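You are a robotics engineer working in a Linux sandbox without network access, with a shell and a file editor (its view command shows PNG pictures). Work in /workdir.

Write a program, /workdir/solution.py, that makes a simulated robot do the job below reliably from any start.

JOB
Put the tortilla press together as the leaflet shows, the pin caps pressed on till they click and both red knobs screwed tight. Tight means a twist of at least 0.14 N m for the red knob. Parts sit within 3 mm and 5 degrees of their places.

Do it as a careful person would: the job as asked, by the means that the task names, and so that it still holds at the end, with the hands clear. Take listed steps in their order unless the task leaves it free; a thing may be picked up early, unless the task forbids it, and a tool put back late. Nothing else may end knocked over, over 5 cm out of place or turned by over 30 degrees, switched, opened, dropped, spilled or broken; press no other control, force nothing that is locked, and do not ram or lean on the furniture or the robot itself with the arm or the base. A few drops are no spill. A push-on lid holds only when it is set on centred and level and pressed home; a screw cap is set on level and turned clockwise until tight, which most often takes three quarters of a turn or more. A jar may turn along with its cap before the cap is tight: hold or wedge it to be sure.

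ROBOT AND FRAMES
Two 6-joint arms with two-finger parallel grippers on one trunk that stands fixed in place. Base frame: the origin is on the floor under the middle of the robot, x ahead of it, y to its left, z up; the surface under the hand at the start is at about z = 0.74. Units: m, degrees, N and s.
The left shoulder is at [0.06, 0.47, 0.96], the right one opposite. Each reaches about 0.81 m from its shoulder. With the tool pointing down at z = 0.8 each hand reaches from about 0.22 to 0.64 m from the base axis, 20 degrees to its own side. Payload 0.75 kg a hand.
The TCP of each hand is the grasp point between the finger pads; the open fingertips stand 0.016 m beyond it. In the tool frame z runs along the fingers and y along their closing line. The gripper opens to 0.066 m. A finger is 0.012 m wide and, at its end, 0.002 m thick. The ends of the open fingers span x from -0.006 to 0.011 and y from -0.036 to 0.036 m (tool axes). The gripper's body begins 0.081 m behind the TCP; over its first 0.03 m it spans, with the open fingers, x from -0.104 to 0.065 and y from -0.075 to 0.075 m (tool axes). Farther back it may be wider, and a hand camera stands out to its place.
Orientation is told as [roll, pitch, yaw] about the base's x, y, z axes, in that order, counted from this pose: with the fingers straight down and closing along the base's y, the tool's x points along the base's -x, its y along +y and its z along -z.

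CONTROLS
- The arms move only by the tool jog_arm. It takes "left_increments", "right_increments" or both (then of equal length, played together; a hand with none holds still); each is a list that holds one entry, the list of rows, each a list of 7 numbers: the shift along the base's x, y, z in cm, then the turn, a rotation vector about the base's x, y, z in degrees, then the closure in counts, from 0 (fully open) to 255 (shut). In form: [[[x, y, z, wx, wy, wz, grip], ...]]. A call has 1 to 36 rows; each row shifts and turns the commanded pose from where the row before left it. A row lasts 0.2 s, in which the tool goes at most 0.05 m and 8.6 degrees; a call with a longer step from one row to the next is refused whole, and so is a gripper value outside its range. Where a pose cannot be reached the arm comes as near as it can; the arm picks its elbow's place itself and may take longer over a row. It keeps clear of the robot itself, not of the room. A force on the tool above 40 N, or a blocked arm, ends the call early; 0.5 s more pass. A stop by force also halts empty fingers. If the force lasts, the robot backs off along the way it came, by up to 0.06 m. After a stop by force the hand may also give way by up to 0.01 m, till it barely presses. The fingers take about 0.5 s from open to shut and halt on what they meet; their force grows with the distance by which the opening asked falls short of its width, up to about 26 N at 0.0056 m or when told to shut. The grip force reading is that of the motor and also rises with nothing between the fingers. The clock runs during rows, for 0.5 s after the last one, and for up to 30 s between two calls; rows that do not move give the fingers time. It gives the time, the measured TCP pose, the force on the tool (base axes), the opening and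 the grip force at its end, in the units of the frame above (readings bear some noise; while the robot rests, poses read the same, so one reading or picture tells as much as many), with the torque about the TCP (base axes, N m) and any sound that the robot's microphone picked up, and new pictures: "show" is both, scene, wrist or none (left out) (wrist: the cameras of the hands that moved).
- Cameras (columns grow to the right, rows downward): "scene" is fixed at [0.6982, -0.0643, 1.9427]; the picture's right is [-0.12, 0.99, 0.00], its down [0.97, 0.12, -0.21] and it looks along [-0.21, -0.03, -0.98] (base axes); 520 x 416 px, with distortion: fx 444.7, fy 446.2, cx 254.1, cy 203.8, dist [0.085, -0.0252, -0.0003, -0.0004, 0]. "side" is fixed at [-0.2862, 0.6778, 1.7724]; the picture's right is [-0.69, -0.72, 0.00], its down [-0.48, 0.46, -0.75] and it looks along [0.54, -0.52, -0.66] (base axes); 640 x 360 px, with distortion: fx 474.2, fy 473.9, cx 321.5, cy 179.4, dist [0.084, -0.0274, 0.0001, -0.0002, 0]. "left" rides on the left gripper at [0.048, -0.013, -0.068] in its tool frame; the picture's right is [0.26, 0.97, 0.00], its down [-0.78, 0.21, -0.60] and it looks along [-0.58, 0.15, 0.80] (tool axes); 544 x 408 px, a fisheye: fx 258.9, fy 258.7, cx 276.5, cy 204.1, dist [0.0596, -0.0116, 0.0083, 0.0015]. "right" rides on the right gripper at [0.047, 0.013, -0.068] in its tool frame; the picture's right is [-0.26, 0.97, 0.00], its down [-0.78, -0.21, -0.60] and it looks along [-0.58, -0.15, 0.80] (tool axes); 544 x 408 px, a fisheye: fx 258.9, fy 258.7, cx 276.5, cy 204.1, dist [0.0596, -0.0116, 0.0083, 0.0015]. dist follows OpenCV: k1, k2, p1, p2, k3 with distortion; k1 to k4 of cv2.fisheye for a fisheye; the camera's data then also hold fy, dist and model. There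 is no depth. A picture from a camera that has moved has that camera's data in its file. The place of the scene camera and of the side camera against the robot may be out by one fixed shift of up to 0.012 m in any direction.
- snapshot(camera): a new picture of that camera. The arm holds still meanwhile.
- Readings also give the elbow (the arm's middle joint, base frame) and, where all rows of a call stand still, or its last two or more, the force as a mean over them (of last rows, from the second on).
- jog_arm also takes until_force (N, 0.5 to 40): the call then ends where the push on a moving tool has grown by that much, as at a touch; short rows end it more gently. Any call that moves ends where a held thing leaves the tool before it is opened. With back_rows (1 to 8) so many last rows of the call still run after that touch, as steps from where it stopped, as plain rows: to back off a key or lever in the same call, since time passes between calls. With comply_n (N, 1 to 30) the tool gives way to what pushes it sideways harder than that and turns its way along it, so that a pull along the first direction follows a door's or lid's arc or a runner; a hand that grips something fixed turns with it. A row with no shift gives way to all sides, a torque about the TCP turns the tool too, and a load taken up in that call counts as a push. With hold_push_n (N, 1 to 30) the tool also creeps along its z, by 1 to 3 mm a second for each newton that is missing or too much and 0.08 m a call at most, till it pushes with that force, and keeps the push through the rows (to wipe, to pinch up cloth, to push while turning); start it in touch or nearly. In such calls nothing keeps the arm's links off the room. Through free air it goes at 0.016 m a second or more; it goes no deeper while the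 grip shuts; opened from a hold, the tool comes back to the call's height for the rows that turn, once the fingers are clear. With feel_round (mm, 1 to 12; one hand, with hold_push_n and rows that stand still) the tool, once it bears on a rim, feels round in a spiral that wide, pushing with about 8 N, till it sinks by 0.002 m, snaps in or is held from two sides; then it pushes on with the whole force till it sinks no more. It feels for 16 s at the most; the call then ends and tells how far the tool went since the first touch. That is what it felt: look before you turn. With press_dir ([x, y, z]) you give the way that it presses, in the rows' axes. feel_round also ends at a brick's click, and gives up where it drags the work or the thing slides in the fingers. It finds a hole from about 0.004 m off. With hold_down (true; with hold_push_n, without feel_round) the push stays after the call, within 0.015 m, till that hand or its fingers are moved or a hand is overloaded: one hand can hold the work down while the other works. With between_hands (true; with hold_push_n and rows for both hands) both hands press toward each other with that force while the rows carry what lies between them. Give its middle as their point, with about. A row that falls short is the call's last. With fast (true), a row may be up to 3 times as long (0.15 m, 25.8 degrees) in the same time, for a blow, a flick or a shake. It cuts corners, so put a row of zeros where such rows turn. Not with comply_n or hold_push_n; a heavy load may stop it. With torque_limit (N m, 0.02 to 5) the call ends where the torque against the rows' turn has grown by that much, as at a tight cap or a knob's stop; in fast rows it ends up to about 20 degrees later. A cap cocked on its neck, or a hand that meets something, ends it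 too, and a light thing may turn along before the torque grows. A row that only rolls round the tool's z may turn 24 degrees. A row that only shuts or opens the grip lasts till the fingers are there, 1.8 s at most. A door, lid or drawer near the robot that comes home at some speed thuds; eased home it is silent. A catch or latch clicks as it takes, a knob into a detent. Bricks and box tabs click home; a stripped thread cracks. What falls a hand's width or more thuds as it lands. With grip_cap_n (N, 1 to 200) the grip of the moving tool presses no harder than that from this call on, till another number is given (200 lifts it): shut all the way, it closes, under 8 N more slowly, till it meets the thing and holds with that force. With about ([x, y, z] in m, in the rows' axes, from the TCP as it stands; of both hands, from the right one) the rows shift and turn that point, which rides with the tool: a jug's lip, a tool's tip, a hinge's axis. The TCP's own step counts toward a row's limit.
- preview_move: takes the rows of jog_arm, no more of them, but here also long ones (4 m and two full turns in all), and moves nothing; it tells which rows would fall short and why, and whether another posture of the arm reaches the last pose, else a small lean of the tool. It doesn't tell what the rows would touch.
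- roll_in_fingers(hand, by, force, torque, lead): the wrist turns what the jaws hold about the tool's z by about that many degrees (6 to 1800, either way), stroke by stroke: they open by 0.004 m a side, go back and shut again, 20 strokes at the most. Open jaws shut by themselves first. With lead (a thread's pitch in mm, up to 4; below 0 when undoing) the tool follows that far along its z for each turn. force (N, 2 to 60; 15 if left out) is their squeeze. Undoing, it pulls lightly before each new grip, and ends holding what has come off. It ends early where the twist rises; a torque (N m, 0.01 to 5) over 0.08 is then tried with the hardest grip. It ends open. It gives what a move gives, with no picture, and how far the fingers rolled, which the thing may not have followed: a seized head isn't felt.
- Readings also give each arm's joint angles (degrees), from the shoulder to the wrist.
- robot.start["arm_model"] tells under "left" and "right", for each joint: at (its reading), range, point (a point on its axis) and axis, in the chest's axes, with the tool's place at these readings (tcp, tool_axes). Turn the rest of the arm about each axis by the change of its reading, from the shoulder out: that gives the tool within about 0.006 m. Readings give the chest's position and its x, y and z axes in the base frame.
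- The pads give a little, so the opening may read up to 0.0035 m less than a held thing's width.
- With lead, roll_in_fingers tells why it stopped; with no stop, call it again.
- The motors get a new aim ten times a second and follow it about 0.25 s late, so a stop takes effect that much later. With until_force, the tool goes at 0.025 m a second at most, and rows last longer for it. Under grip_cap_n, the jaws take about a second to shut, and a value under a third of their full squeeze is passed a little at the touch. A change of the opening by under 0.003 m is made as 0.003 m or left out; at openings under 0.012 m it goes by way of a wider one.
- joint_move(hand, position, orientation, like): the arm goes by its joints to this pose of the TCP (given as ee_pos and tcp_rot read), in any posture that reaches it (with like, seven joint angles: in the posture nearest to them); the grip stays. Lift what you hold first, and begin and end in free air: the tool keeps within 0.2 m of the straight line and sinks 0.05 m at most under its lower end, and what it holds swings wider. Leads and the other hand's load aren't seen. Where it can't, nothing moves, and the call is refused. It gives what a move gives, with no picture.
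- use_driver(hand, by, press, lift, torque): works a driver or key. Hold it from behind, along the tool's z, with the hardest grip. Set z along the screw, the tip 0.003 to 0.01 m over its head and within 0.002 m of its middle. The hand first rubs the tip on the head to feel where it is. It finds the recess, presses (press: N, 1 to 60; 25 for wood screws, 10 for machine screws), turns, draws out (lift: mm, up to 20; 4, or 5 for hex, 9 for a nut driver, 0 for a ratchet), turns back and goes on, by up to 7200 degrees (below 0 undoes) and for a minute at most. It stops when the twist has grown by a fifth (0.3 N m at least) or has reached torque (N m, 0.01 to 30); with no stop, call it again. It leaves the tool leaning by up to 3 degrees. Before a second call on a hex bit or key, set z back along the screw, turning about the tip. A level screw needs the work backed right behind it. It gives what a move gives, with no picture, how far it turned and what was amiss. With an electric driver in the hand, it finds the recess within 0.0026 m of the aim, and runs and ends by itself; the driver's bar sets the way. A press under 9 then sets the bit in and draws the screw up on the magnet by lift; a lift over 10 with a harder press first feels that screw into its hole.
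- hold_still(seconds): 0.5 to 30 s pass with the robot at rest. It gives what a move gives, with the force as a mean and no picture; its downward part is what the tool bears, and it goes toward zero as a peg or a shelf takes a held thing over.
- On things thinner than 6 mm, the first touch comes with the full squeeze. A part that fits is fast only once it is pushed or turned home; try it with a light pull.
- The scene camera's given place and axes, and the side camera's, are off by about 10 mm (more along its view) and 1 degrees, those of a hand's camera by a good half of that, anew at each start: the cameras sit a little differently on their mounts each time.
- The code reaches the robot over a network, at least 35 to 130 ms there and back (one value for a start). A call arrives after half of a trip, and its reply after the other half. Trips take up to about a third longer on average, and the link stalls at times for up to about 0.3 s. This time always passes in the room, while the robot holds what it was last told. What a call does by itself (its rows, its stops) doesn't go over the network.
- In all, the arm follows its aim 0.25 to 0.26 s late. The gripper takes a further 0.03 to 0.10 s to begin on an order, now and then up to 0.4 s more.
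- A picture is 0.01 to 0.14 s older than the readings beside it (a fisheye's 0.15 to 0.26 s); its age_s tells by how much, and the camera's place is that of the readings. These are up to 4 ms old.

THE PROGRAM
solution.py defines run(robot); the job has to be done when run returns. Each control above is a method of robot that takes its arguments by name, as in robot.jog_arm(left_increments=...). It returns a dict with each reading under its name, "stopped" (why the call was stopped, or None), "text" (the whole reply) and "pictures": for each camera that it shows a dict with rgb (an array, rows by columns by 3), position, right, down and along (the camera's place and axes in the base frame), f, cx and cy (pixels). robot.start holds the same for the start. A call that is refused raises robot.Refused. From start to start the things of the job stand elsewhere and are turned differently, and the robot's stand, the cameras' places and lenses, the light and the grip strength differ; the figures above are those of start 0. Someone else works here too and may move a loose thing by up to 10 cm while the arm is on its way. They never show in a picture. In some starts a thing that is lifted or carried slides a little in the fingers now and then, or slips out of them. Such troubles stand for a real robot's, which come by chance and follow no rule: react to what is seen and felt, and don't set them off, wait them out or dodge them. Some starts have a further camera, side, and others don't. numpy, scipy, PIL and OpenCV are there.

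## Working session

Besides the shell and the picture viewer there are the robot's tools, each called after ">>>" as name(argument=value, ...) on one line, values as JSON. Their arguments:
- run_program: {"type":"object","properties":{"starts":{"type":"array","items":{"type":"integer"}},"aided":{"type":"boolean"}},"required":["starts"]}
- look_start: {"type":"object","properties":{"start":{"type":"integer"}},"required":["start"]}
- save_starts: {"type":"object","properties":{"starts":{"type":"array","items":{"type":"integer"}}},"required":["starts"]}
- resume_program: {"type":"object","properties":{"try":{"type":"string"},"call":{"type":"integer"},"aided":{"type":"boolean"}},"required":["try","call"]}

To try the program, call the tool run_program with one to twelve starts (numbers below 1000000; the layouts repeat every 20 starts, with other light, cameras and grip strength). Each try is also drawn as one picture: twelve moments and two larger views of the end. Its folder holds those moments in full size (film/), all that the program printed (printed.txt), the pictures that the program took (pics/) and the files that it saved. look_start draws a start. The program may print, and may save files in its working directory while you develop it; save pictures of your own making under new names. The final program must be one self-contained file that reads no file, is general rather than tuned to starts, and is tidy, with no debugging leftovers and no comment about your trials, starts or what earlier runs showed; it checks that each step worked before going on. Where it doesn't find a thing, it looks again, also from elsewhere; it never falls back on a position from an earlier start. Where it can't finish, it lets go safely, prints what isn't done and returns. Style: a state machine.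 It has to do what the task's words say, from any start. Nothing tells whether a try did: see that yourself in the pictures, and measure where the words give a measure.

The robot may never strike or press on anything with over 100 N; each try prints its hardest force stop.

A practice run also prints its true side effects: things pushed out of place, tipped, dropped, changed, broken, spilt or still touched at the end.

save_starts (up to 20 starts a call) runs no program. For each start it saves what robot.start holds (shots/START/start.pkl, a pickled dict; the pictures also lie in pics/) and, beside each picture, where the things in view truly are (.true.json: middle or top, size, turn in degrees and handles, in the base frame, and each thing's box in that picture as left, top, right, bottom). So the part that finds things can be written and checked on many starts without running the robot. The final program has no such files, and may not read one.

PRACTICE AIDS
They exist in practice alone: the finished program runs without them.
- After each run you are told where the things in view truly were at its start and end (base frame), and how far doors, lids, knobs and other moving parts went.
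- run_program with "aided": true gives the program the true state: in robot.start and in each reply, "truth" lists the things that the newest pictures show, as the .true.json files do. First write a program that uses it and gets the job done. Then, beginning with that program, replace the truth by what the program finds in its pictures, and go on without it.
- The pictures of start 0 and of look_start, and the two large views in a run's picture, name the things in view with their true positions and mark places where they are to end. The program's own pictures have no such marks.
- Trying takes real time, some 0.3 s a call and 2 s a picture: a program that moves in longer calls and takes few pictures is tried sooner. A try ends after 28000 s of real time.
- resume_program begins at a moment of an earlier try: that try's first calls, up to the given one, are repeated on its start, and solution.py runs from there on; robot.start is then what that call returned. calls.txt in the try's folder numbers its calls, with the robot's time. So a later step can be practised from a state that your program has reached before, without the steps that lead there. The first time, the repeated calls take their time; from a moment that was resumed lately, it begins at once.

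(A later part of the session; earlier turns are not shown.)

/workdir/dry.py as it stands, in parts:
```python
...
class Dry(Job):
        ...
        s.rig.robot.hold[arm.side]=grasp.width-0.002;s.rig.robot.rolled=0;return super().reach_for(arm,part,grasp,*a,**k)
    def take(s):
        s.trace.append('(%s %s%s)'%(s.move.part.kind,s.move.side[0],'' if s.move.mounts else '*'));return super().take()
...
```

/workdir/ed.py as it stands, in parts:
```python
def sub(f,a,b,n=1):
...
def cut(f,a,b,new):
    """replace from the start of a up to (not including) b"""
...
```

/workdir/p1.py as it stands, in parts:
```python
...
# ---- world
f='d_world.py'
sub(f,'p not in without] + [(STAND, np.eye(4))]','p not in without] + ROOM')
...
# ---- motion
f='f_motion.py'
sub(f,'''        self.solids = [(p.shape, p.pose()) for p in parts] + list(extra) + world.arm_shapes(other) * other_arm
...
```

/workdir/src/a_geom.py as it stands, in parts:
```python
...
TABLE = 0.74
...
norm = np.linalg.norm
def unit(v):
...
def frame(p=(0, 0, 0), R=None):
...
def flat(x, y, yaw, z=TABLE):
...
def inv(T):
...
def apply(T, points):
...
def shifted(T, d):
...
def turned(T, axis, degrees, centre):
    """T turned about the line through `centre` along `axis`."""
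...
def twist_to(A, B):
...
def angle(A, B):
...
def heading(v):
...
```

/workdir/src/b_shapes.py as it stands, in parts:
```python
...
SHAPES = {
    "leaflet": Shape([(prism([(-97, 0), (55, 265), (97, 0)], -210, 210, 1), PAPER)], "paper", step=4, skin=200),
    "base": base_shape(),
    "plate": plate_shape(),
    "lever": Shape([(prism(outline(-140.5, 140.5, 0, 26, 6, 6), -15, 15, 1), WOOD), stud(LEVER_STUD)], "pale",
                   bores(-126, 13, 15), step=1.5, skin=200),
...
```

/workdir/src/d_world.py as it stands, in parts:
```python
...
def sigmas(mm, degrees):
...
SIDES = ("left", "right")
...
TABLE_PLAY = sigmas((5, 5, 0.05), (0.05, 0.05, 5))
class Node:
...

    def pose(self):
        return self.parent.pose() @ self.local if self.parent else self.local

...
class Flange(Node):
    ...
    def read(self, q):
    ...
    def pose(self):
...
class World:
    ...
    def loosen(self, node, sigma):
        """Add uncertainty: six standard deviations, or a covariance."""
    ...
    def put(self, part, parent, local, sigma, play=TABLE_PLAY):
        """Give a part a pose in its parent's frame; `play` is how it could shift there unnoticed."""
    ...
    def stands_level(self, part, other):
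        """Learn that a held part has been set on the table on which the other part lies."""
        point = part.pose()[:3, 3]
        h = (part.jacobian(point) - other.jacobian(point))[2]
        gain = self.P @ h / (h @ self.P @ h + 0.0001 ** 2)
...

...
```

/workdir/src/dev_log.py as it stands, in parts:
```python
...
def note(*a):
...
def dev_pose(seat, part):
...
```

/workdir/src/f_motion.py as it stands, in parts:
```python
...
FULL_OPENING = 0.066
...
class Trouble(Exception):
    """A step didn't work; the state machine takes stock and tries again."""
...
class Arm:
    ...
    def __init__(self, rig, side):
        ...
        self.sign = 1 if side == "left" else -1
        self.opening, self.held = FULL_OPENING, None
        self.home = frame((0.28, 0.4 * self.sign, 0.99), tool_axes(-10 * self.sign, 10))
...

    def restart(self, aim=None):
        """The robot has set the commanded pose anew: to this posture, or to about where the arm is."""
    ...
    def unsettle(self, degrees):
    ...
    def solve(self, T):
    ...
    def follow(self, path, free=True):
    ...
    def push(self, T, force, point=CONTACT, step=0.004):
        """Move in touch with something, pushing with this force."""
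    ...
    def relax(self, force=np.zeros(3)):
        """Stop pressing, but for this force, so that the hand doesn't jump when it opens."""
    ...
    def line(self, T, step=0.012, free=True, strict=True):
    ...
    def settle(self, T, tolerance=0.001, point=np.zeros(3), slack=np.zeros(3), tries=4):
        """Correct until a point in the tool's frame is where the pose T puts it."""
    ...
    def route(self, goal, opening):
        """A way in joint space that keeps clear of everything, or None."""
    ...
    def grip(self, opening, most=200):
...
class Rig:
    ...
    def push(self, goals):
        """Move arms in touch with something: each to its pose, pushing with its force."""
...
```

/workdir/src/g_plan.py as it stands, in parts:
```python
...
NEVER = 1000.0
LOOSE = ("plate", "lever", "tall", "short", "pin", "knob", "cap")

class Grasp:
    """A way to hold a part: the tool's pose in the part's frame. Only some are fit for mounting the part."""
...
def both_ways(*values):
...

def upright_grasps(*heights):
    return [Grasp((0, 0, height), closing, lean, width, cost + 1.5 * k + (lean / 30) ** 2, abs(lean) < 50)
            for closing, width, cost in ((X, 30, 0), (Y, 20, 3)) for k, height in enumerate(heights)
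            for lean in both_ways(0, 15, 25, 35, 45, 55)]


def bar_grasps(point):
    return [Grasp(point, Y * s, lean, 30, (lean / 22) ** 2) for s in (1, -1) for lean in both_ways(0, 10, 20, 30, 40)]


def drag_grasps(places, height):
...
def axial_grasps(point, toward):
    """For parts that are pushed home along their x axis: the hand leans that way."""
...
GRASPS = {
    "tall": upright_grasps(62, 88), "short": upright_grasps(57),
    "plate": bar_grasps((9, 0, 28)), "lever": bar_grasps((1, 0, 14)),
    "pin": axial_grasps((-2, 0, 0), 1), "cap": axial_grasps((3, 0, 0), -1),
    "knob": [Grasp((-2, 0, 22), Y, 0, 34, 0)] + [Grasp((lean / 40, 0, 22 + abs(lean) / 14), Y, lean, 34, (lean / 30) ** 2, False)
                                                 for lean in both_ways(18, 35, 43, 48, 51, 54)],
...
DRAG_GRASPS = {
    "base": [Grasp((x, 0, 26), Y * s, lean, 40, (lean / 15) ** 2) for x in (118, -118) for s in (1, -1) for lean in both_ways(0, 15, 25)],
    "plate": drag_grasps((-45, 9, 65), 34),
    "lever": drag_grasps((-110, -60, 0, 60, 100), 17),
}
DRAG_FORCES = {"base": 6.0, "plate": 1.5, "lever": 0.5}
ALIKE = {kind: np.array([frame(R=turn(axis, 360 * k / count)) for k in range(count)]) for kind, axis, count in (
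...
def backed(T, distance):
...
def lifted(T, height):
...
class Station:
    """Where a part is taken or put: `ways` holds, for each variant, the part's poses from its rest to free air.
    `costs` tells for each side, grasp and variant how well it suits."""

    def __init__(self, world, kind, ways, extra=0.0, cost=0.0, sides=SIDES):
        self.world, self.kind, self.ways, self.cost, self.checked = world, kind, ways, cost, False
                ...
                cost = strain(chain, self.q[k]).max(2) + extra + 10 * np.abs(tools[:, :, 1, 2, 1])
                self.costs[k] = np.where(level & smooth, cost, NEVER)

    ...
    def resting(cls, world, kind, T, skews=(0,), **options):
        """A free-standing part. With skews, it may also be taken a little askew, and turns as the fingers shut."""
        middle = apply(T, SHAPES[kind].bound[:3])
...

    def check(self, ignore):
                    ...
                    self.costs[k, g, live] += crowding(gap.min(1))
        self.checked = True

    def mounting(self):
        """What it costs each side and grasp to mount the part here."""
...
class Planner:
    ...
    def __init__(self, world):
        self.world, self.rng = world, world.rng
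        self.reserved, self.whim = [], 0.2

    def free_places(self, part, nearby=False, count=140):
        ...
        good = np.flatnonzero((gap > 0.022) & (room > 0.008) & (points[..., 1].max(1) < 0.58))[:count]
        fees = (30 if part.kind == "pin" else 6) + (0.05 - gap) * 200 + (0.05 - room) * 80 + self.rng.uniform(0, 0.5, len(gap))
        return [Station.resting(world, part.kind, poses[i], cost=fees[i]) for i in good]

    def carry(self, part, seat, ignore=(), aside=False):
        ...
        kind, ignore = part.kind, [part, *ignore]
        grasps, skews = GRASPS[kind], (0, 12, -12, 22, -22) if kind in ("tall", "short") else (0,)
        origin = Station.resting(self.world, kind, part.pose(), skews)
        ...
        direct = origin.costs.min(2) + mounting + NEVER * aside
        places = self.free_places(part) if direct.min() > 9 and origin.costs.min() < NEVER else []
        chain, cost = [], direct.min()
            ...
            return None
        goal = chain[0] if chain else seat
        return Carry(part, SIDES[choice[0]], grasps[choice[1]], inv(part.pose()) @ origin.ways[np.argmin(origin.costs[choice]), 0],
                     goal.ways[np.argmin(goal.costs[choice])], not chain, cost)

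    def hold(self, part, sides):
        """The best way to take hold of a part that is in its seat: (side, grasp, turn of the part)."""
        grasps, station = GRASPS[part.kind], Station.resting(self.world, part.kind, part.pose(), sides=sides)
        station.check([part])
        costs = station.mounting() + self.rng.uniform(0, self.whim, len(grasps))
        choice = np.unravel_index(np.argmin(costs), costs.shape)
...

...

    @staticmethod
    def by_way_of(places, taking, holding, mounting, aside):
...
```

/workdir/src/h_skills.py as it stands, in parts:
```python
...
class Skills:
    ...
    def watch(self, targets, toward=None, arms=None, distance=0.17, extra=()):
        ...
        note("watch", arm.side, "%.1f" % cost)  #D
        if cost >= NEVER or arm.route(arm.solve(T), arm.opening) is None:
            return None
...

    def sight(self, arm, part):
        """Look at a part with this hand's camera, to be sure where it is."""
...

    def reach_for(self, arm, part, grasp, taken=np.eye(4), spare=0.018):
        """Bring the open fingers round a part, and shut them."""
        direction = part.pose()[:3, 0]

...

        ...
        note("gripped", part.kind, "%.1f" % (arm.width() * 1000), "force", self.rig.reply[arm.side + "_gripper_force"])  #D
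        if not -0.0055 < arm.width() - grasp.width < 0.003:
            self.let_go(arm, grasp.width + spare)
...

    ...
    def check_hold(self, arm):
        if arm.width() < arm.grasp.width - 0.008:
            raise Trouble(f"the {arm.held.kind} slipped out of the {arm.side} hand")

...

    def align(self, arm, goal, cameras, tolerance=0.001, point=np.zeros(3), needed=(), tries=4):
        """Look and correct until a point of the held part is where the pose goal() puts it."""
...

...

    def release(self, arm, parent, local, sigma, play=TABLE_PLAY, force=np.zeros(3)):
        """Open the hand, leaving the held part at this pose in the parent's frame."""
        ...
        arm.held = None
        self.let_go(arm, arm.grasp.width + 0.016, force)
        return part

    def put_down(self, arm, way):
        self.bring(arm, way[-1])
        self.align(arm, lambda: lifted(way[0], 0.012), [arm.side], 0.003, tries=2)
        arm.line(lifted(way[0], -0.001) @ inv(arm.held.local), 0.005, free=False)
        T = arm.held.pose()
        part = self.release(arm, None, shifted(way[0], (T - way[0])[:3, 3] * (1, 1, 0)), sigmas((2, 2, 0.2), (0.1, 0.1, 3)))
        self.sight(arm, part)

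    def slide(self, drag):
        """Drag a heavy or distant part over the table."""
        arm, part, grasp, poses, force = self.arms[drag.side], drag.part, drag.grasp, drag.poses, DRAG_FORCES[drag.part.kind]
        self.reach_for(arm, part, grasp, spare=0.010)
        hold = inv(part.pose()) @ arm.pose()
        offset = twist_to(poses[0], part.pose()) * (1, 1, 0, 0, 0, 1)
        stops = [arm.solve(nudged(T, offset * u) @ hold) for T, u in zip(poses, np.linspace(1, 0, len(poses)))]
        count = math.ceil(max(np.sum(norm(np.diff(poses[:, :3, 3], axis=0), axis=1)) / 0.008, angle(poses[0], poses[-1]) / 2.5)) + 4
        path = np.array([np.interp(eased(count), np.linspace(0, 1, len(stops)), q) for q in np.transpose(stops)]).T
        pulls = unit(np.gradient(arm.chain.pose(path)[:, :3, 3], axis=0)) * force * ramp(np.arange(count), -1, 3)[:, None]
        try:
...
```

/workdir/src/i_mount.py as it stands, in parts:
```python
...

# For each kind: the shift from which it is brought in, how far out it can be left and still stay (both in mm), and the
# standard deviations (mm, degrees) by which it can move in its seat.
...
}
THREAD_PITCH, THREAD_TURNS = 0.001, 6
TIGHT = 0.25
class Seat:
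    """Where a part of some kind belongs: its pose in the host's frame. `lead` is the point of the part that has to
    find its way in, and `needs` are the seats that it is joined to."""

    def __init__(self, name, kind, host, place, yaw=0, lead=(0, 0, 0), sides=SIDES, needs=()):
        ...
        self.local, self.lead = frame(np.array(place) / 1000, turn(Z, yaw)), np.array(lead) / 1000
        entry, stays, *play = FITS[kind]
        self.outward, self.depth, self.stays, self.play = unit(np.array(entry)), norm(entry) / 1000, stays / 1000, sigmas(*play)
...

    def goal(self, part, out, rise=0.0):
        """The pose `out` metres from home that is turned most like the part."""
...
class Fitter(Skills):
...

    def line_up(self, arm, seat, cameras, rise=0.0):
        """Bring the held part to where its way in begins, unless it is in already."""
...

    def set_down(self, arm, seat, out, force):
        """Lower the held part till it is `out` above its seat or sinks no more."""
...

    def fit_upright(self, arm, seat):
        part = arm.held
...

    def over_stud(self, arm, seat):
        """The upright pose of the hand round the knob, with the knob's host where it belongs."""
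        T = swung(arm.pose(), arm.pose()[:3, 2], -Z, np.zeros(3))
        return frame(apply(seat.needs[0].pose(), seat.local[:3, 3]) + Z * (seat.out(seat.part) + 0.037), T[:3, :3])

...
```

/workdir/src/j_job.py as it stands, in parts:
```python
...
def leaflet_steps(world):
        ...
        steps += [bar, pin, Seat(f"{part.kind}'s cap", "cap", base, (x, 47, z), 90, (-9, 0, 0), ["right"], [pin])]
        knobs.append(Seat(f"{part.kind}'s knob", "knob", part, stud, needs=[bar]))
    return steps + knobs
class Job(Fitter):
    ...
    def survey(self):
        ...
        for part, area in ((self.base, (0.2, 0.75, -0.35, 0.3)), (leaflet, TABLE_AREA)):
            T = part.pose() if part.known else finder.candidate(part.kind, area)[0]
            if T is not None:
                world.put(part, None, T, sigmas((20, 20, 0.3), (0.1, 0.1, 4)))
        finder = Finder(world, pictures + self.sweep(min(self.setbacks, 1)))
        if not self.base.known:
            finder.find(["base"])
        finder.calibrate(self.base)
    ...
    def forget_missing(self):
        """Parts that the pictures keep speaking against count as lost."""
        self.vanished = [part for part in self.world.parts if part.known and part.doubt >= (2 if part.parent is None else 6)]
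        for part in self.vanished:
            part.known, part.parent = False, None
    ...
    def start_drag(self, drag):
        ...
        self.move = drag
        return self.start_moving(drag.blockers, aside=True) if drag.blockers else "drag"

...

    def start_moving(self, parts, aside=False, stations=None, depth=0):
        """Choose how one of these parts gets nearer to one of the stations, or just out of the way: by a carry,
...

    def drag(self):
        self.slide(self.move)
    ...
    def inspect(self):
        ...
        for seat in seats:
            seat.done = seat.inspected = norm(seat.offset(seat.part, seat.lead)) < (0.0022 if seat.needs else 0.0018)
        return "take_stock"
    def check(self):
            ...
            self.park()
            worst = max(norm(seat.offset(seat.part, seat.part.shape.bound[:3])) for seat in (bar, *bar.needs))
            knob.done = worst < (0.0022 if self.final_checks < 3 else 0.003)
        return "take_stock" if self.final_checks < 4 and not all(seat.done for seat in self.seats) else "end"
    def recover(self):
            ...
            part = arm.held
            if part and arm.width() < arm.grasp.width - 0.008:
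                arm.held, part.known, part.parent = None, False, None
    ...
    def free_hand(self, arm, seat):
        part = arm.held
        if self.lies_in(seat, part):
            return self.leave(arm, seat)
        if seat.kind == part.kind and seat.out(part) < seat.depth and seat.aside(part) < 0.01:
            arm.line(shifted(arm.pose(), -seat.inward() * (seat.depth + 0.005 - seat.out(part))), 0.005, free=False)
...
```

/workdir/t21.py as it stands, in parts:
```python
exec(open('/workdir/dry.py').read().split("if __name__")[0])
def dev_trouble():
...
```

```bash
cd /workdir; for s in 0 1 3 4 5 9; do echo "--- $s"; awk '/gripped cap/{p=1} /== STATE take_stock/{p=0} p' runs/023_start$s/notes.txt | grep -E "feed|align cap|TROUBLE|press (3|9|11)|eased|gripped cap" | sed -E 's/rot \[[^]]*\]//g; s/ +/ /g' | cut -c1-120 | head -24; done
```

```text
--- 0
[459 770] gripped cap 21.3 force 26.6
[469 788] feed 0.5 at [ 0.3 -0.6 0.5] lead [ 1.6 -0.6 -0.3] [367.456 3.989]
[470 789] align cap 0 22.0 [ 1.455 -3.522 -18.988 -2.977 0.222 0.175] []
[472 792] align cap 1 1.6 [ 0.908 0.116 -0.243 0.911 -0.229 0.046] []
[473 793] align cap 0 9.8 [ 0.699 3.832 -8.373 1.068 -0.294 0.103] []
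[479 798] align cap 1 1.8 [ 0.739 -1.033 -0.284 -0.287 -0.26 -0.36 ] []
[484 803] feed 0.5 at [-0. 16.2 -0.5] lead [-0. 16.2 -0.4] [367.651 4.089]
[486 805] feed 0.5 at [-0.9 10. 0.9] lead [-0.9 10. 0.9] [367.696 4.071]
[488 807] feed 0.5 at [0.3 3.5 0.3] lead [0.2 3.5 0.3] [367.636 3.921]
[489 808] press 3.0 at [0.3 1.5 0.9] lead [0.3 1.5 0.9] at [-0.5 0.3 1. ] lead [-0.1 0.3 1.1] [-1.7, 9.0, -1.4] [-1.2, -
[491 812] press 9.0 at [-1.1 0.6 1.1] lead [-1. 0.6 1.1] at [-1.6 -0.2 0.9] lead [-1.2 -0.2 0.7] [-2.6, 14.6, -3.5] [-2.
[492 813] press 11.0 at [-1.2 -0.3 1.5] lead [-1.1 -0.2 1.5] at [-1.4 0.6 1.7] lead [-1.2 0.6 1.9] [-4.1, 17.7, -2.4] [-
[494 816] press 3.3 at [-1.4 -0.9 0.7] lead [-1.4 -0.9 0.7] at [-1.4 0.1 0.5] lead [-1.5 0.1 0.7] [-1.6, 6.4, -2.3] [-1.
[496 818] eased at [-0. -1.3 -0.2] lead [-0. -1.3 -0.2] at [-0. -0.9 0.6] lead [ 0.1 -0.9 0.8] [368.382 3.449]
[646 1068] gripped cap 21.3 force 26.5
[656 1088] feed 0.5 at [-0. -0.7 0. ] lead [ 0.3 -0.7 0.7] [368.566 0.864]
[657 1090] align cap 0 20.9 [ -0.89 -2.368 -19.124 -1.568 -0.575 -0.97 ] []
[659 1092] align cap 1 0.8 [ 0.507 0.019 -0.348 -0.105 0.061 -0.242] []
[660 1093] align cap 0 9.4 [ 0.517 4.22 -8.117 -0.138 0.032 -0.243] []
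[664 1097] align cap 1 0.8 [ 0.143 0.427 0.529 -0.064 -0.014 0.109] []
[666 1099] feed 0.5 at [ 0.2 17.4 -1.3] lead [ 0.2 17.4 -1.3] [368.633 1.571]
[668 1101] feed 0.5 at [ 0.1 12.3 -1.2] lead [ 0.1 12.3 -1.2] [368.672 1.589]
[670 1103] feed 0.5 at [-1.6 11.8 -1.2] lead [-1.6 11.8 -1.2] [369.175 1.866]
[672 1105] feed 1.0 at [-1.8 11.6 -1.2] lead [-1.9 11.6 -1.3] [370.048 2.101]
--- 1
[470 730] gripped cap 21.3 force 33.0
[479 749] align cap 0 17.1 [ 1.268 -0.705 -14.924 -2.365 -0.285 0.291] []
[481 751] align cap 1 2.8 [-1.048 -2.112 -1.213 -0.177 -0.016 0.105] []
[482 752] align cap 0 9.7 [-1.278 1.671 -9.271 -0.164 -0.014 0.113] []
[488 757] align cap 1 0.7 [ 0.164 0.28 -0.329 0.29 0.075 -0.141] []
[490 759] feed 0.5 at [-0.4 15.8 1.4] lead [-0.4 15.8 1.5] [373.18 -3.722]
[492 761] feed 0.5 at [-0.3 10.5 -0.1] lead [-0.3 10.5 -0.1] [373.211 -3.682]
[494 763] feed 0.5 at [-0.7 8.1 -0. ] lead [-0.7 8.1 -0.1] [373.461 -3.426]
[496 765] feed 0.5 at [-0.5 7.8 -0.1] lead [-0.5 7.8 -0.2] [373.807 -3.371]
[498 767] feed 1.0 at [-0.8 7.3 -0. ] lead [-0.8 7.3 -0.1] [374.01 -3.312]
[498 767] TROUBLE <run_path>.Trouble: the plate's cap doesn't go over its pin ['run', 'fit', 'fit_cap']
[516 801] gripped cap 21.3 force 32.6
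[526 814] feed 0.5 at [ 0.2 -5. 0.4] lead [-1.4 -5. -1.6] [373.606 -3.583]
[528 816] feed 1.0 at [ 0.2 -5.1 0.4] lead [-0.5 -5.1 -0.9] [373.846 -3.873]
[529 818] press 3.0 at [-0.1 2.8 -0.3] lead [-0. 2.8 -0.3] at [ 0.1 -4.5 0.5] lead [ 0.2 -4.5 0.6] [-0.8, 5.8, -0.9] [-0
[531 821] press 9.0 at [-1.1 3. 0.4] lead [-1.1 3. 0.4] at [-0.7 -4.6 1.1] lead [-0.7 -4.6 1.3] [-2.7, 15.2, -2.0] [-2.5
[532 822] press 11.0 at [-1.3 2.9 0.4] lead [-1.2 2.9 0.4] at [-1. -4.2 1.6] lead [-0.8 -4.2 1.7] [-3.5, 18.5, -2.4] [-2
[542 835] eased at [-0.1 -0.6 -0.9] lead [-0. -0.3 1.5] at [ 0.7 -6.5 1.2] lead [-0.6 -6.5 -0. ] [375.2 -1.473]
[543 837] TROUBLE <run_path>.Trouble: the plate's cap won't click on ['run', 'fit', 'fit_cap']
[551 859] align cap 0 16.6 [ 1.468 -1.011 -16.383 0.136 0.195 -0.013] []
[554 861] align cap 1 4.9 [ 0.282 -0.29 -0.14 0.648 5.877 -0.948] []
[568 882] gripped cap 21.3 force 32.9
[578 901] feed 0.5 at [ 1.3 -1.4 0.9] lead [ 0.8 -1.4 0.8] [375.037 -1.92 ]
[579 902] align cap 0 24.1 [ -0.344 -6.241 -21.322 -2.062 0.305 0.558] []
--- 3
[519 816] gripped cap 21.4 force 22.9
[532 838] feed 0.5 at [ 0.2 -0.7 0.1] lead [ 0.3 -0.7 -0.8] [372.847 10.163]
[533 839] align cap 0 19.4 [ -0.492 -2.833 -17.982 -1.236 -0.091 -0.621] []
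[535 841] align cap 1 1.3 [-0.678 -0.719 -0.677 -0.043 0.045 -0.033] []
[536 842] align cap 0 9.2 [-0.568 3.506 -8.377 -0.065 -0.011 -0.048] []
[538 844] align cap 1 1.0 [-0.72 0.357 -0.411 0.157 -0.026 -0.093] []
[540 846] feed 0.5 at [ 0.1 17.8 -0.2] lead [ 0.1 17.8 -0.2] [372.671 10.032]
[542 848] feed 0.5 at [-1.1 12. -0.2] lead [-1.1 12. -0.2] [372.649 10.022]
[544 850] feed 0.5 at [-0.1 7.8 -0.1] lead [-0. 7.8 -0.1] [372.794 10.073]
[546 852] feed 0.5 at [-0.1 7.1 -0.4] lead [-0.1 7.1 -0.4] [373.241 10.282]
[548 854] feed 1.0 at [-0.2 6.6 -0.7] lead [-0.2 6.6 -0.7] [373.388 10.336]
[549 856] press 3.0 at [1.1 4.6 1.3] lead [1.1 4.6 1.3] at [-0.1 1.5 2.2] lead [0.7 1.5 2.6] [-1.9, 5.6, -1.8] [2.8, 4.0
[551 859] press 9.0 at [0.4 1.8 0.5] lead [0.4 1.8 0.5] at [-0.8 1.8 2.4] lead [0. 1.8 2.7] [-0.4, 13.0, -1.1] [0.6, -12
[552 860] press 11.0 at [0.3 0.4 1.5] lead [0.4 0.4 1.6] at [-0.7 1.6 2.1] lead [-0.3 1.6 2.1] [0.1, 13.8, -2.5] [-1.4, 
[554 863] press 3.3 at [-0.6 -1.4 0.2] lead [-0.6 -1.4 0.3] at [-0.6 0.2 1.5] lead [-0.5 0.2 1.3] [-1.5, 5.8, -2.2] [-2.
[556 865] eased at [ 0.5 -2.7 -0. ] lead [ 0.4 -2.7 -0.1] at [-0.2 -1.9 0.3] lead [ 1. -1.9 0.8] [373.351 8.827]
[756 1226] gripped cap 21.4 force 22.8
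[759 1230] align cap 0 20.2 [ -0.113 0.215 -19.277 1.039 1.01 -0.08 ] []
[761 1233] align cap 1 1.4 [ 0.139 0.561 -1.011 0.245 0.051 0. ] []
[778 1262] gripped cap 21.4 force 22.8
[792 1284] feed 0.5 at [ 0.4 -1.2 -0.5] lead [-0.1 -1.2 0.7] [372.983 8.696]
[793 1285] align cap 0 16.9 [ -0.442 -4.765 -13.989 -2.324 -0.191 0.389] []
[795 1287] align cap 1 2.0 [ 0.742 0.749 1.003 0.253 -0.427 0.477] []
[796 1288] align cap 0 8.8 [ 0.816 4.568 -6.95 0.52 -0.462 0.46 ] []
--- 4
[422 669] gripped cap 21.2 force 33.2
[431 689] align cap 0 21.6 [ 2.132 -5.166 -18.502 -2.621 -0.079 0.317] []
[433 692] align cap 1 2.6 [-1.11 -0.917 -1.68 0.323 0.141 0.409] []
[434 693] align cap 0 10.7 [-1.433 2.822 -9.839 0.516 0.127 0.439] []
[436 695] align cap 1 0.5 [ 0.193 0.196 0.24 -0.081 -0.214 0.046] []
[438 697] feed 0.5 at [ 0.7 17.5 0.4] lead [ 0.8 17.5 0.4] [366.567 1.378]
[440 699] feed 0.5 at [-0.4 12.3 -0.1] lead [-0.4 12.3 -0.1] [366.568 1.355]
[442 701] feed 0.5 at [-0. 7.8 0.4] lead [-0. 7.8 0.4] [366.467 1.401]
[444 703] feed 0.5 at [-0.4 7.5 -0.1] lead [-0.4 7.5 -0.1] [366.705 1.766]
[446 705] feed 1.0 at [-0.7 7.1 -0.2] lead [-0.6 7.1 -0.3] [366.932 1.806]
[447 706] press 3.0 at [1.3 5.1 0.6] lead [1.3 5.1 0.6] at [0.6 0.4 2.2] lead [1.2 0.4 2.7] [0.0, 4.4, -3.1] [3.0, 2.4, 
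[449 709] press 9.0 at [-0.6 0.3 1.3] lead [-0.6 0.3 1.3] at [-0.3 0.1 2. ] lead [-0.2 0.1 2.4] [-2.4, 15.4, -2.6] [-1.9
[450 711] press 11.0 at [-0.6 -1.4 1.8] lead [-0.5 -1.4 1.8] at [-0.5 -0.6 1.9] lead [-0.3 -0.6 2. ] [-2.9, 15.7, -3.5] 
[452 714] press 3.3 at [-0.8 -2.5 1.6] lead [-0.8 -2.5 1.6] at [-0.5 -1.1 0.8] lead [-0.8 -1.1 0.7] [-2.5, 5.4, -2.8] [-
[454 716] eased at [-0.6 -1.7 0.7] lead [-0.6 -1.7 0.8] at [ 0.1 -0. 0.5] lead [-0.8 -0. 1. ] [367.26 2.406]
--- 5
[327 492] gripped cap 21.4 force 32.9
[336 512] align cap 0 16.1 [ 1.221 -1.317 -14.448 -1.758 -0.248 0.464] []
[338 514] align cap 1 1.3 [ 0.409 -0.116 0.55 0.696 -0.199 -0.012] []
[339 515] align cap 0 8.8 [-0.012 3.472 -7.508 1.104 -0.216 -0.026] []
[341 517] align cap 1 1.4 [-0.634 0.102 0.567 0.547 -0.184 -0.097] []
[345 520] feed 0.5 at [-1.5 16.4 0.7] lead [-1.5 16.4 0.6] [370.59 -9.052]
[347 522] feed 0.5 at [ 1. 10.5 -0.4] lead [ 1. 10.5 -0.4] [370.604 -9.047]
[349 524] feed 0.5 at [-0.4 8.9 -0.9] lead [-0.4 8.9 -1. ] [370.723 -8.849]
[351 526] feed 1.0 at [-0.6 8.1 -0.6] lead [-0.6 8.1 -0.6] [370.629 -8.744]
[352 528] press 3.0 at [0.8 5. 1. ] lead [0.9 5. 1. ] at [0.6 0.9 1.6] lead [0.8 0.9 1.7] [-1.4, 4.3, -2.5] [3.9, 6.1, -
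[354 531] press 9.0 at [-1. 2. 1.3] lead [-1. 2. 1.2] at [-0. 0.6 1.9] lead [0. 0.6 1.9] [-3.4, 14.7, -0.8] [-1.9, -14.4
[355 532] press 11.0 at [-1.1 1.2 1.6] lead [-1. 1.2 1.6] at [-0.2 1.1 2.1] lead [0.1 1.1 2.1] [-2.2, 15.6, -2.1] [-1.1,
[357 535] press 3.3 at [-1.4 0.6 1. ] lead [-1.3 0.6 1. ] at [-0.5 0.4 1.1] lead [-0.4 0.4 0.8] [-2.5, 7.5, -1.3] [-2.3,
[359 537] eased at [-0.2 -0.7 0.5] lead [-0.2 -0.7 0.5] at [ 0.9 -0.9 0.7] lead [ 0.9 -0.9 0.8] [370.889 -9.58 ]
[499 790] gripped cap 21.4 force 33.3
[512 810] feed 0.5 at [ 0.4 -1. 0.3] lead [-1.3 -1. 1.6] [370.678 -12.662]
[513 811] align cap 0 21.8 [ -1.327 -7.241 -18.888 -1.672 -0.183 0.223] []
[515 813] align cap 1 1.8 [ 1.576 -0.117 0.29 -0.022 -0.052 -0.188] []
[516 814] align cap 0 8.9 [ 1.558 3.879 -7.692 0.062 -0.129 -0.143] []
[522 819] align cap 1 0.9 [ 0.088 0.382 0.386 0.345 -0.058 0.184] []
[524 821] feed 0.5 at [ 0.5 16.2 0.9] lead [ 0.4 16.2 0.9] [370.382 -12.266]
[526 823] feed 0.5 at [ 0.2 11.4 -1. ] lead [ 0.2 11.4 -1. ] [370.394 -12.227]
[528 825] feed 0.5 at [-1.5 8.3 0.4] lead [-1.6 8.3 0.4] [370.381 -12.351]
[530 827] feed 0.5 at [-0.9 5.3 0.6] lead [-1. 5.3 0.6] [370.48 -12.316]
--- 9
[486 763] gripped cap 21.4 force 29.0
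[498 785] feed 0.5 at [ 0.5 -0.3 0.3] lead [ 0.9 -0.3 -0.4] [370.791 3.199]
[499 786] align cap 0 23.3 [ -1.801 -7.942 -19.772 -2.123 0.422 0.315] []
[502 790] align cap 1 1.7 [0.376 0.932 0.761 0.441 0.129 0.196] []
[503 790] align cap 0 9.5 [-0.141 4.673 -7.861 0.626 0.181 0.2 ] []
[506 793] align cap 1 0.7 [-0.141 -0.217 -0.288 -0.206 0.182 0.121] []
[508 795] feed 0.5 at [-0.5 16.8 -0.5] lead [-0.4 16.8 -0.5] [370.915 3.131]
[510 797] feed 0.5 at [ 0.2 11.4 0.3] lead [ 0.2 11.4 0.3] [370.934 3.148]
[512 800] feed 0.5 at [0.2 5.3 0.4] lead [0.2 5.3 0.4] [370.94 3.313]
[514 802] feed 0.5 at [0.1 1.9 0.2] lead [0.1 1.9 0.2] [370.916 3.337]
[515 803] press 3.0 at [0.5 1.5 0.7] lead [0.5 1.5 0.6] at [ 0.1 -0.5 1. ] lead [ 0.2 -0.5 0.9] [-2.1, 6.5, -2.4] [-1.6,
[517 806] press 9.0 at [-0.3 1.4 1.3] lead [-0.3 1.4 1.2] at [-0.5 -0.3 1.7] lead [-0.2 -0.3 1.8] [-1.9, 13.8, -5.0] [1.
[518 807] press 11.0 at [-0.6 0.4 2.3] lead [-0.6 0.4 2.3] at [-0.3 -0.1 1.7] lead [ 0. -0.1 1.9] [-2.2, 15.8, -2.7] [-0
[520 810] press 3.3 at [-0.9 -0.5 1.6] lead [-0.9 -0.5 1.6] at [-0.9 -0.8 0.6] lead [-0.8 -0.8 0.4] [-1.9, 5.6, -0.3] [1
[522 812] eased at [ 0.8 -0.3 0.5] lead [ 0.8 -0.3 0.6] at [ 0.4 -0.8 0.3] lead [ 0.3 -0.8 0.2] [371.616 3.372]
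```

```bash
cd /workdir; cat > p2.py <<'EOF'
from ed import *
f='g_plan.py'
cut(f,'def upright_grasps(','def bar_grasps(','''def upright_grasps(*heights):
    """The last ones are for an upright that has fallen over, and keep the fingertips off the table."""
    holds = ((X, 30, 0), (Y, 20, 3))
    return [Grasp((0, 0, height), closing, lean, width, cost + 1.5 * k + (lean / 30) ** 2, abs(lean) < 50)
            for closing, width, cost in holds for k, height in enumerate(heights) for lean in both_ways(0, 15, 25, 35, 45, 55, 65)
            ] + [Grasp(Z * heights[0] + 4 * np.sign(lean) * np.cross(closing, Z), closing, lean, width, 6, False)
                 for closing, width, _ in holds for lean in both_ways(45, 55, 65)]


''')
sub(f,'bar_grasps((9, 0, 28))','bar_grasps((7, 0, 30))')
sub(f,'''"cap": axial_grasps((3, 0, 0), -1),
''','''
    "cap": axial_grasps((3, 0, 0), -1) + [Grasp((-3, 0, 0), Y * s, -lean * s, 22, 3, False) for s in (1, -1) for lean in (45, 55)],
''')
sub(f,'axial_grasps((-2, 0, 0), 1), \n','axial_grasps((-2, 0, 0), 1),\n')
sub(f,'"plate": 1.5, "lever"','"plate": 3.5, "lever"')
sub(f,'''    `costs` tells for each side, grasp and variant how well it suits."""

    def __init__(self, world, kind, ways, extra=0.0, cost=0.0, sides=SIDES):''','''    `costs` tells for each side, grasp and variant how well it suits. The heavy plate may load a shoulder with
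    `most_moment` at the most."""

    def __init__(self, world, kind, ways, extra=0.0, cost=0.0, sides=SIDES, most_moment=np.inf):''')
sub(f,'''                self.costs[k] = np.where(level & smooth''','''                if kind == "plate":
                    moment = chain.moment(self.q[k, :, :, 1], np.array([[apply(inv(g.tool), PLATE_MIDDLE)] for g in GRASPS[kind]]))
                    cost += np.where(moment > most_moment, NEVER, 5 * np.maximum(moment - 15, 0))
                self.costs[k] = np.where(level & smooth''')
sub(f,'''LOOSE = (''','''PLATE_MIDDLE = np.array([0.008, 0, 0.015])
LOOSE = (''')
sub(f,'''        self.checked = True
''','''        self.checked = True
        return self
''')
sub(f,'With skews, it may also be taken a little askew, and turns as the fingers shut.','With skews, it may also be taken askew, and may turn as the fingers shut.')
sub(f,'self.reserved, self.whim = [], 0.2','self.reserved, self.whim, self.most_moment = [], 0.2, 16.0')
sub(f,'''        fees = (30 if part.kind == "pin" else 6) + (0.05 - gap) * 200 + (0.05 - room) * 80 + self.rng.uniform(0, 0.5, len(gap))
        return [Station.resting(world, part.kind, poses[i], cost=fees[i]) for i in good]''','''        fees = (0.05 - gap) * 200 + (0.05 - room) * 80 + self.rng.uniform(0, 0.5, len(gap))
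        fees += 30 if part.kind in ("pin", "plate") else 6
        return [Station.resting(world, part.kind, poses[i], cost=fees[i], most_moment=self.most_moment) for i in good]''')
cut(f,'        grasps, skews = GRASPS[kind], (0, 12','        places = self.free_places(part) if direct','''        grasps, square = GRASPS[kind], len(ALIKE[kind])
        skews = (0, *both_ways(12, 22, 34, 45)) if kind in ("tall", "short") and part.pose()[2, 2] > 0.9 else (0,)
        origin = Station.resting(self.world, kind, part.pose(), skews, most_moment=self.most_moment).check(ignore)
        holding, mounting = np.array([g.cost for g in grasps]), seat.mounting() + self.rng.uniform(0, self.whim, len(grasps))
        direct = origin.costs[:, :, :square].min(2) + mounting + NEVER * aside
''')
sub(f,'''        goal = chain[0] if chain else seat
        return Carry(part, SIDES[choice[0]], grasps[choice[1]], inv(part.pose()) @ origin.ways[np.argmin(origin.costs[choice]), 0],
''','''        goal, variant = chain[0] if chain else seat, np.argmin(origin.costs[choice][:None if chain else square])
        return Carry(part, SIDES[choice[0]], grasps[choice[1]], inv(part.pose()) @ origin.ways[variant, 0],
''')
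sub(f,'''sides=sides)
        station.check([part])
''','''sides=sides).check([part])
''')

f='h_skills.py'
cut(f,'        if cost >= NEVER or arm.route','    def sight(','''        path = arm.route(arm.solve(T), arm.opening) if cost < NEVER else None
        if path is None:
            return None
        arm.follow(path)
        return arm

''')
sub(f,'''spare=0.018):
        """Bring the open fingers round a part, and shut them."""''','''spare=0.018, widest=0.0):
        """Bring the open fingers round a part, and shut them. Tells whether they lie flat on it; if they don't,
        they may still stand as far apart as `widest`."""''')
cut(f,'        if not -0.0055 < arm.width()','    @staticmethod','''        square = -0.0055 < arm.width() - grasp.width < 0.003
        if not square and not 0.015 < arm.width() < widest:
            self.let_go(arm, grasp.width + spare)
            self.world.loosen(part, TABLE_PLAY)
            raise Trouble(f"the {part.kind} wasn't gripped squarely")
        return square

    def grab(self, arm, part, grasp, taken):
        """Take hold of a part; from now on it is followed in the hand's frame."""
        askew = min(angle(taken, alike) for alike in ALIKE[part.kind]) > 5
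        square = self.reach_for(arm, part, grasp, taken, *(0.028, 0.039) if askew else ())
        local = inv(arm.pose()) @ part.pose()
        if square:
            local = local @ taken
            local = swung(local, local[:3, :3] @ grasp.tool[:3, 1], Y, apply(local, grasp.point))
        local = shifted(local, -Y * apply(local, grasp.point)[1])
        cover = self.in_fingers(part, local, (3 if askew else 1.2, 0.6, 1.0), (0.8, 1.5, 1.2))
        spin_about_upright = np.r_[0, 0, 0, local[:3, 2]] * math.radians(8 * askew)
        self.world.put(part, arm.node, local, cover + np.outer(spin_about_upright, spin_about_upright),
                       self.in_fingers(part, local, (3, 0.2, 3), (1, 6, 1)))
        arm.held, arm.grasp, arm.least_width = part, grasp, min(arm.width() - 0.006, 0.016)

    def pick_up(self, arm, part, grasp, taken):
        self.grab(arm, part, grasp, taken)
        arm.unsettle(part.shape.bound[3] * 4)
        start = arm.pose()
        arm.line(lifted(start, 0.03))
        self.check_hold(arm)
        if arm.pose()[2, 3] < start[2, 3] + 0.012:
            self.planner.most_moment -= 0.7 * (part.kind == "plate")
            arm.restart(arm.aim)
            raise Trouble(f"the {arm.side} hand can't lift the {part.kind} there")

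''')
sub(f,'if arm.width() < arm.grasp.width - 0.008:','if arm.width() < arm.least_width:')
cut(f,'    def align(self','    def release(','''    def align(self, arm, goal, cameras, needed, tolerance, point=np.zeros(3), slack=np.zeros(3), tries=4):
        """Look and correct until a point of the held part is where the pose goal() puts it. The `needed` parts have
        to be seen."""
        part, missing = arm.held, set(needed)
        for attempt in range(tries):
            missing -= self.look(*cameras)
            if any(p.doubt >= 2 for p in missing):
                break
            T, spot = goal() @ inv(part.local), apply(part.local, point)
            error = arm.error(T, spot, slack)
            note("align", part.kind, attempt, "%.1f" % (error * 1000), twist_to(arm.pose(), T) * np.r_[[1000] * 3, [57.3] * 3], [p.kind for p in missing])  #D
            if error > tolerance:
                arm.line(T)
                arm.settle(T, tolerance, spot, slack)
            if error < 3 * tolerance and not missing:
                return
        if missing:
            raise Trouble("can't make out the " + " and the ".join(p.kind for p in missing))

    def let_go(self, arm, opening, force=np.zeros(3)):
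        arm.relax(force)
        arm.grip(min(opening, FULL_OPENING))
        arm.line(backed(arm.pose(), 0.05), strict=False)

''')
sub(f,'self.let_go(arm, arm.grasp.width + 0.016, force)','self.let_go(arm, max(arm.grasp.width, arm.width()) + 0.016, force)')
cut(f,'    def put_down(','    def slide(','''    def put_down(self, arm, way):
        """Put the held part on the table; it stays turned as it lies in the fingers."""
        self.bring(arm, way[-1] @ arm.grasp.tool @ arm.held.local)

        def place():
            T = way[0] @ arm.grasp.tool @ arm.held.local
            return turned(way[0], Z, heading(T[:3, 0]) - heading(way[0][:3, 0]), way[0][:3, 3])

        self.align(arm, lambda: lifted(place(), 0.012), [arm.side], [], 0.003, tries=2)
        self.stand(arm, place())

    def stand(self, arm, place):
        """Lower the held part onto the table and let go of it."""
        arm.line(lifted(place, -0.001) @ inv(arm.held.local), 0.005, free=False)
        T = shifted(place, (arm.held.pose() - place)[:3, 3] * (1, 1, 0))
        self.sight(arm, self.release(arm, None, T, sigmas((2, 2, 0.2), (0.1, 0.1, 3))))

''')
sub('f_motion.py','self.opening, self.held = FULL_OPENING, None','self.opening, self.held, self.grasp, self.least_width = FULL_OPENING, None, None, 0.0')
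sub('d_world.py','''        point = part.pose()[:3, 3]
        h = (part''','''        point, up = part.pose()[:3, 3], np.r_[part.parent.pose()[2, :3], 0, 0, 0] * 0.0015
        self.loosen(part, np.outer(up, up))
        h = (part''')

f='i_mount.py'
cut(f,'# For each kind: the shift','THREAD_PITCH, THREAD','''# For each kind: the shift from which it is brought in, how far out it is just clear of its seat, how far out it can be
# left and still stay (all in mm), and the standard deviations (mm, degrees) by which it can move in its seat.
FITS = {
    "short": ((41, 0, 0), 40, 45, (4, 0.3, 0.2), (0.4, 0.5, 1)),
    "tall": ((-41, 0, 0), 40, 45, (4, 0.3, 0.2), (0.4, 0.5, 1)),
    "plate": ((0, 0, 57), 35.5, 6, (3, 3, 0.2), (0.1, 0.1, 1.5)),
    "lever": ((0, 0, 40), 35.5, 6, (3, 3, 0.2), (0.1, 0.1, 1.5)),
    "pin": ((0, -93, 0), 93, 25, (2, 4, 0.4), (0.4, 0.01, 0.6)),
    "cap": ((0, 22, 0), 15.5, 7, (2, 3, 0.4), (0.4, 5, 0.6)),
    "knob": ((0, 0, 20), 13, 7.5, (0.3, 0.3, 2), (0.3, 0.3, 0.01)),
}
''')
cut(f,'        entry, stays, *play','    def pose(self','''        entry, mouth, stays, *play = FITS[kind]
        self.outward, self.play = unit(np.array(entry)), sigmas(*play)
        self.depth, self.mouth, self.stays = norm(entry) / 1000, mouth / 1000, stays / 1000
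        self.part, self.done, self.inspected, self.fast = None, False, False, False

''')
sub(f,'''find its way in, and `needs` are the seats that it is joined to."""''','''find its way in, and `needs` are the seats that it is joined to. It is `fast` once its part is pinned or tight."""''')
sub(f,'''    def goal(self, part, out, rise=0.0):''','''    def astray(self, point):
        """How far a point of the mounted part has slid from its place."""
        return norm(self.offset(self.part, point)[:2])

    def goal(self, part, out, rise=0.0):''')
cut(f,'    def line_up(','    def set_down(','''    def line_up(self, arm, seat, cameras, rise=0.0, tolerance=0.001):
        """Bring the held part to where its way in begins, unless it is in already."""
        part = arm.held
        if seat.part is not part:
            self.align(arm, lambda: seat.goal(part, seat.depth + 0.004, 0.008), cameras, [part, seat.host], 0.003, tries=2)
            if seat.depth > seat.mouth + 0.01:
                self.align(arm, lambda: seat.goal(part, seat.mouth + 0.009), cameras, [part], 0.002, seat.lead, tries=1)
            self.align(arm, lambda: seat.goal(part, seat.mouth, rise), cameras, [part], tolerance, seat.lead, seat.inward())

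    def feed(self, arm, seat, cameras, until, forces, step, rise=0.0, free_till=np.inf):
        """Push the held part along its way in till it is `until` from home; where it sticks, push harder, from the
        first of the two forces up to the second. It touches nothing while it is farther out than `free_till`."""
        part, lift, (force, most), stalls = arm.held, 0.0, forces, 0
        while seat.out(part) > until + 0.0007 and force <= most and stalls < 2:
            out = seat.out(part)
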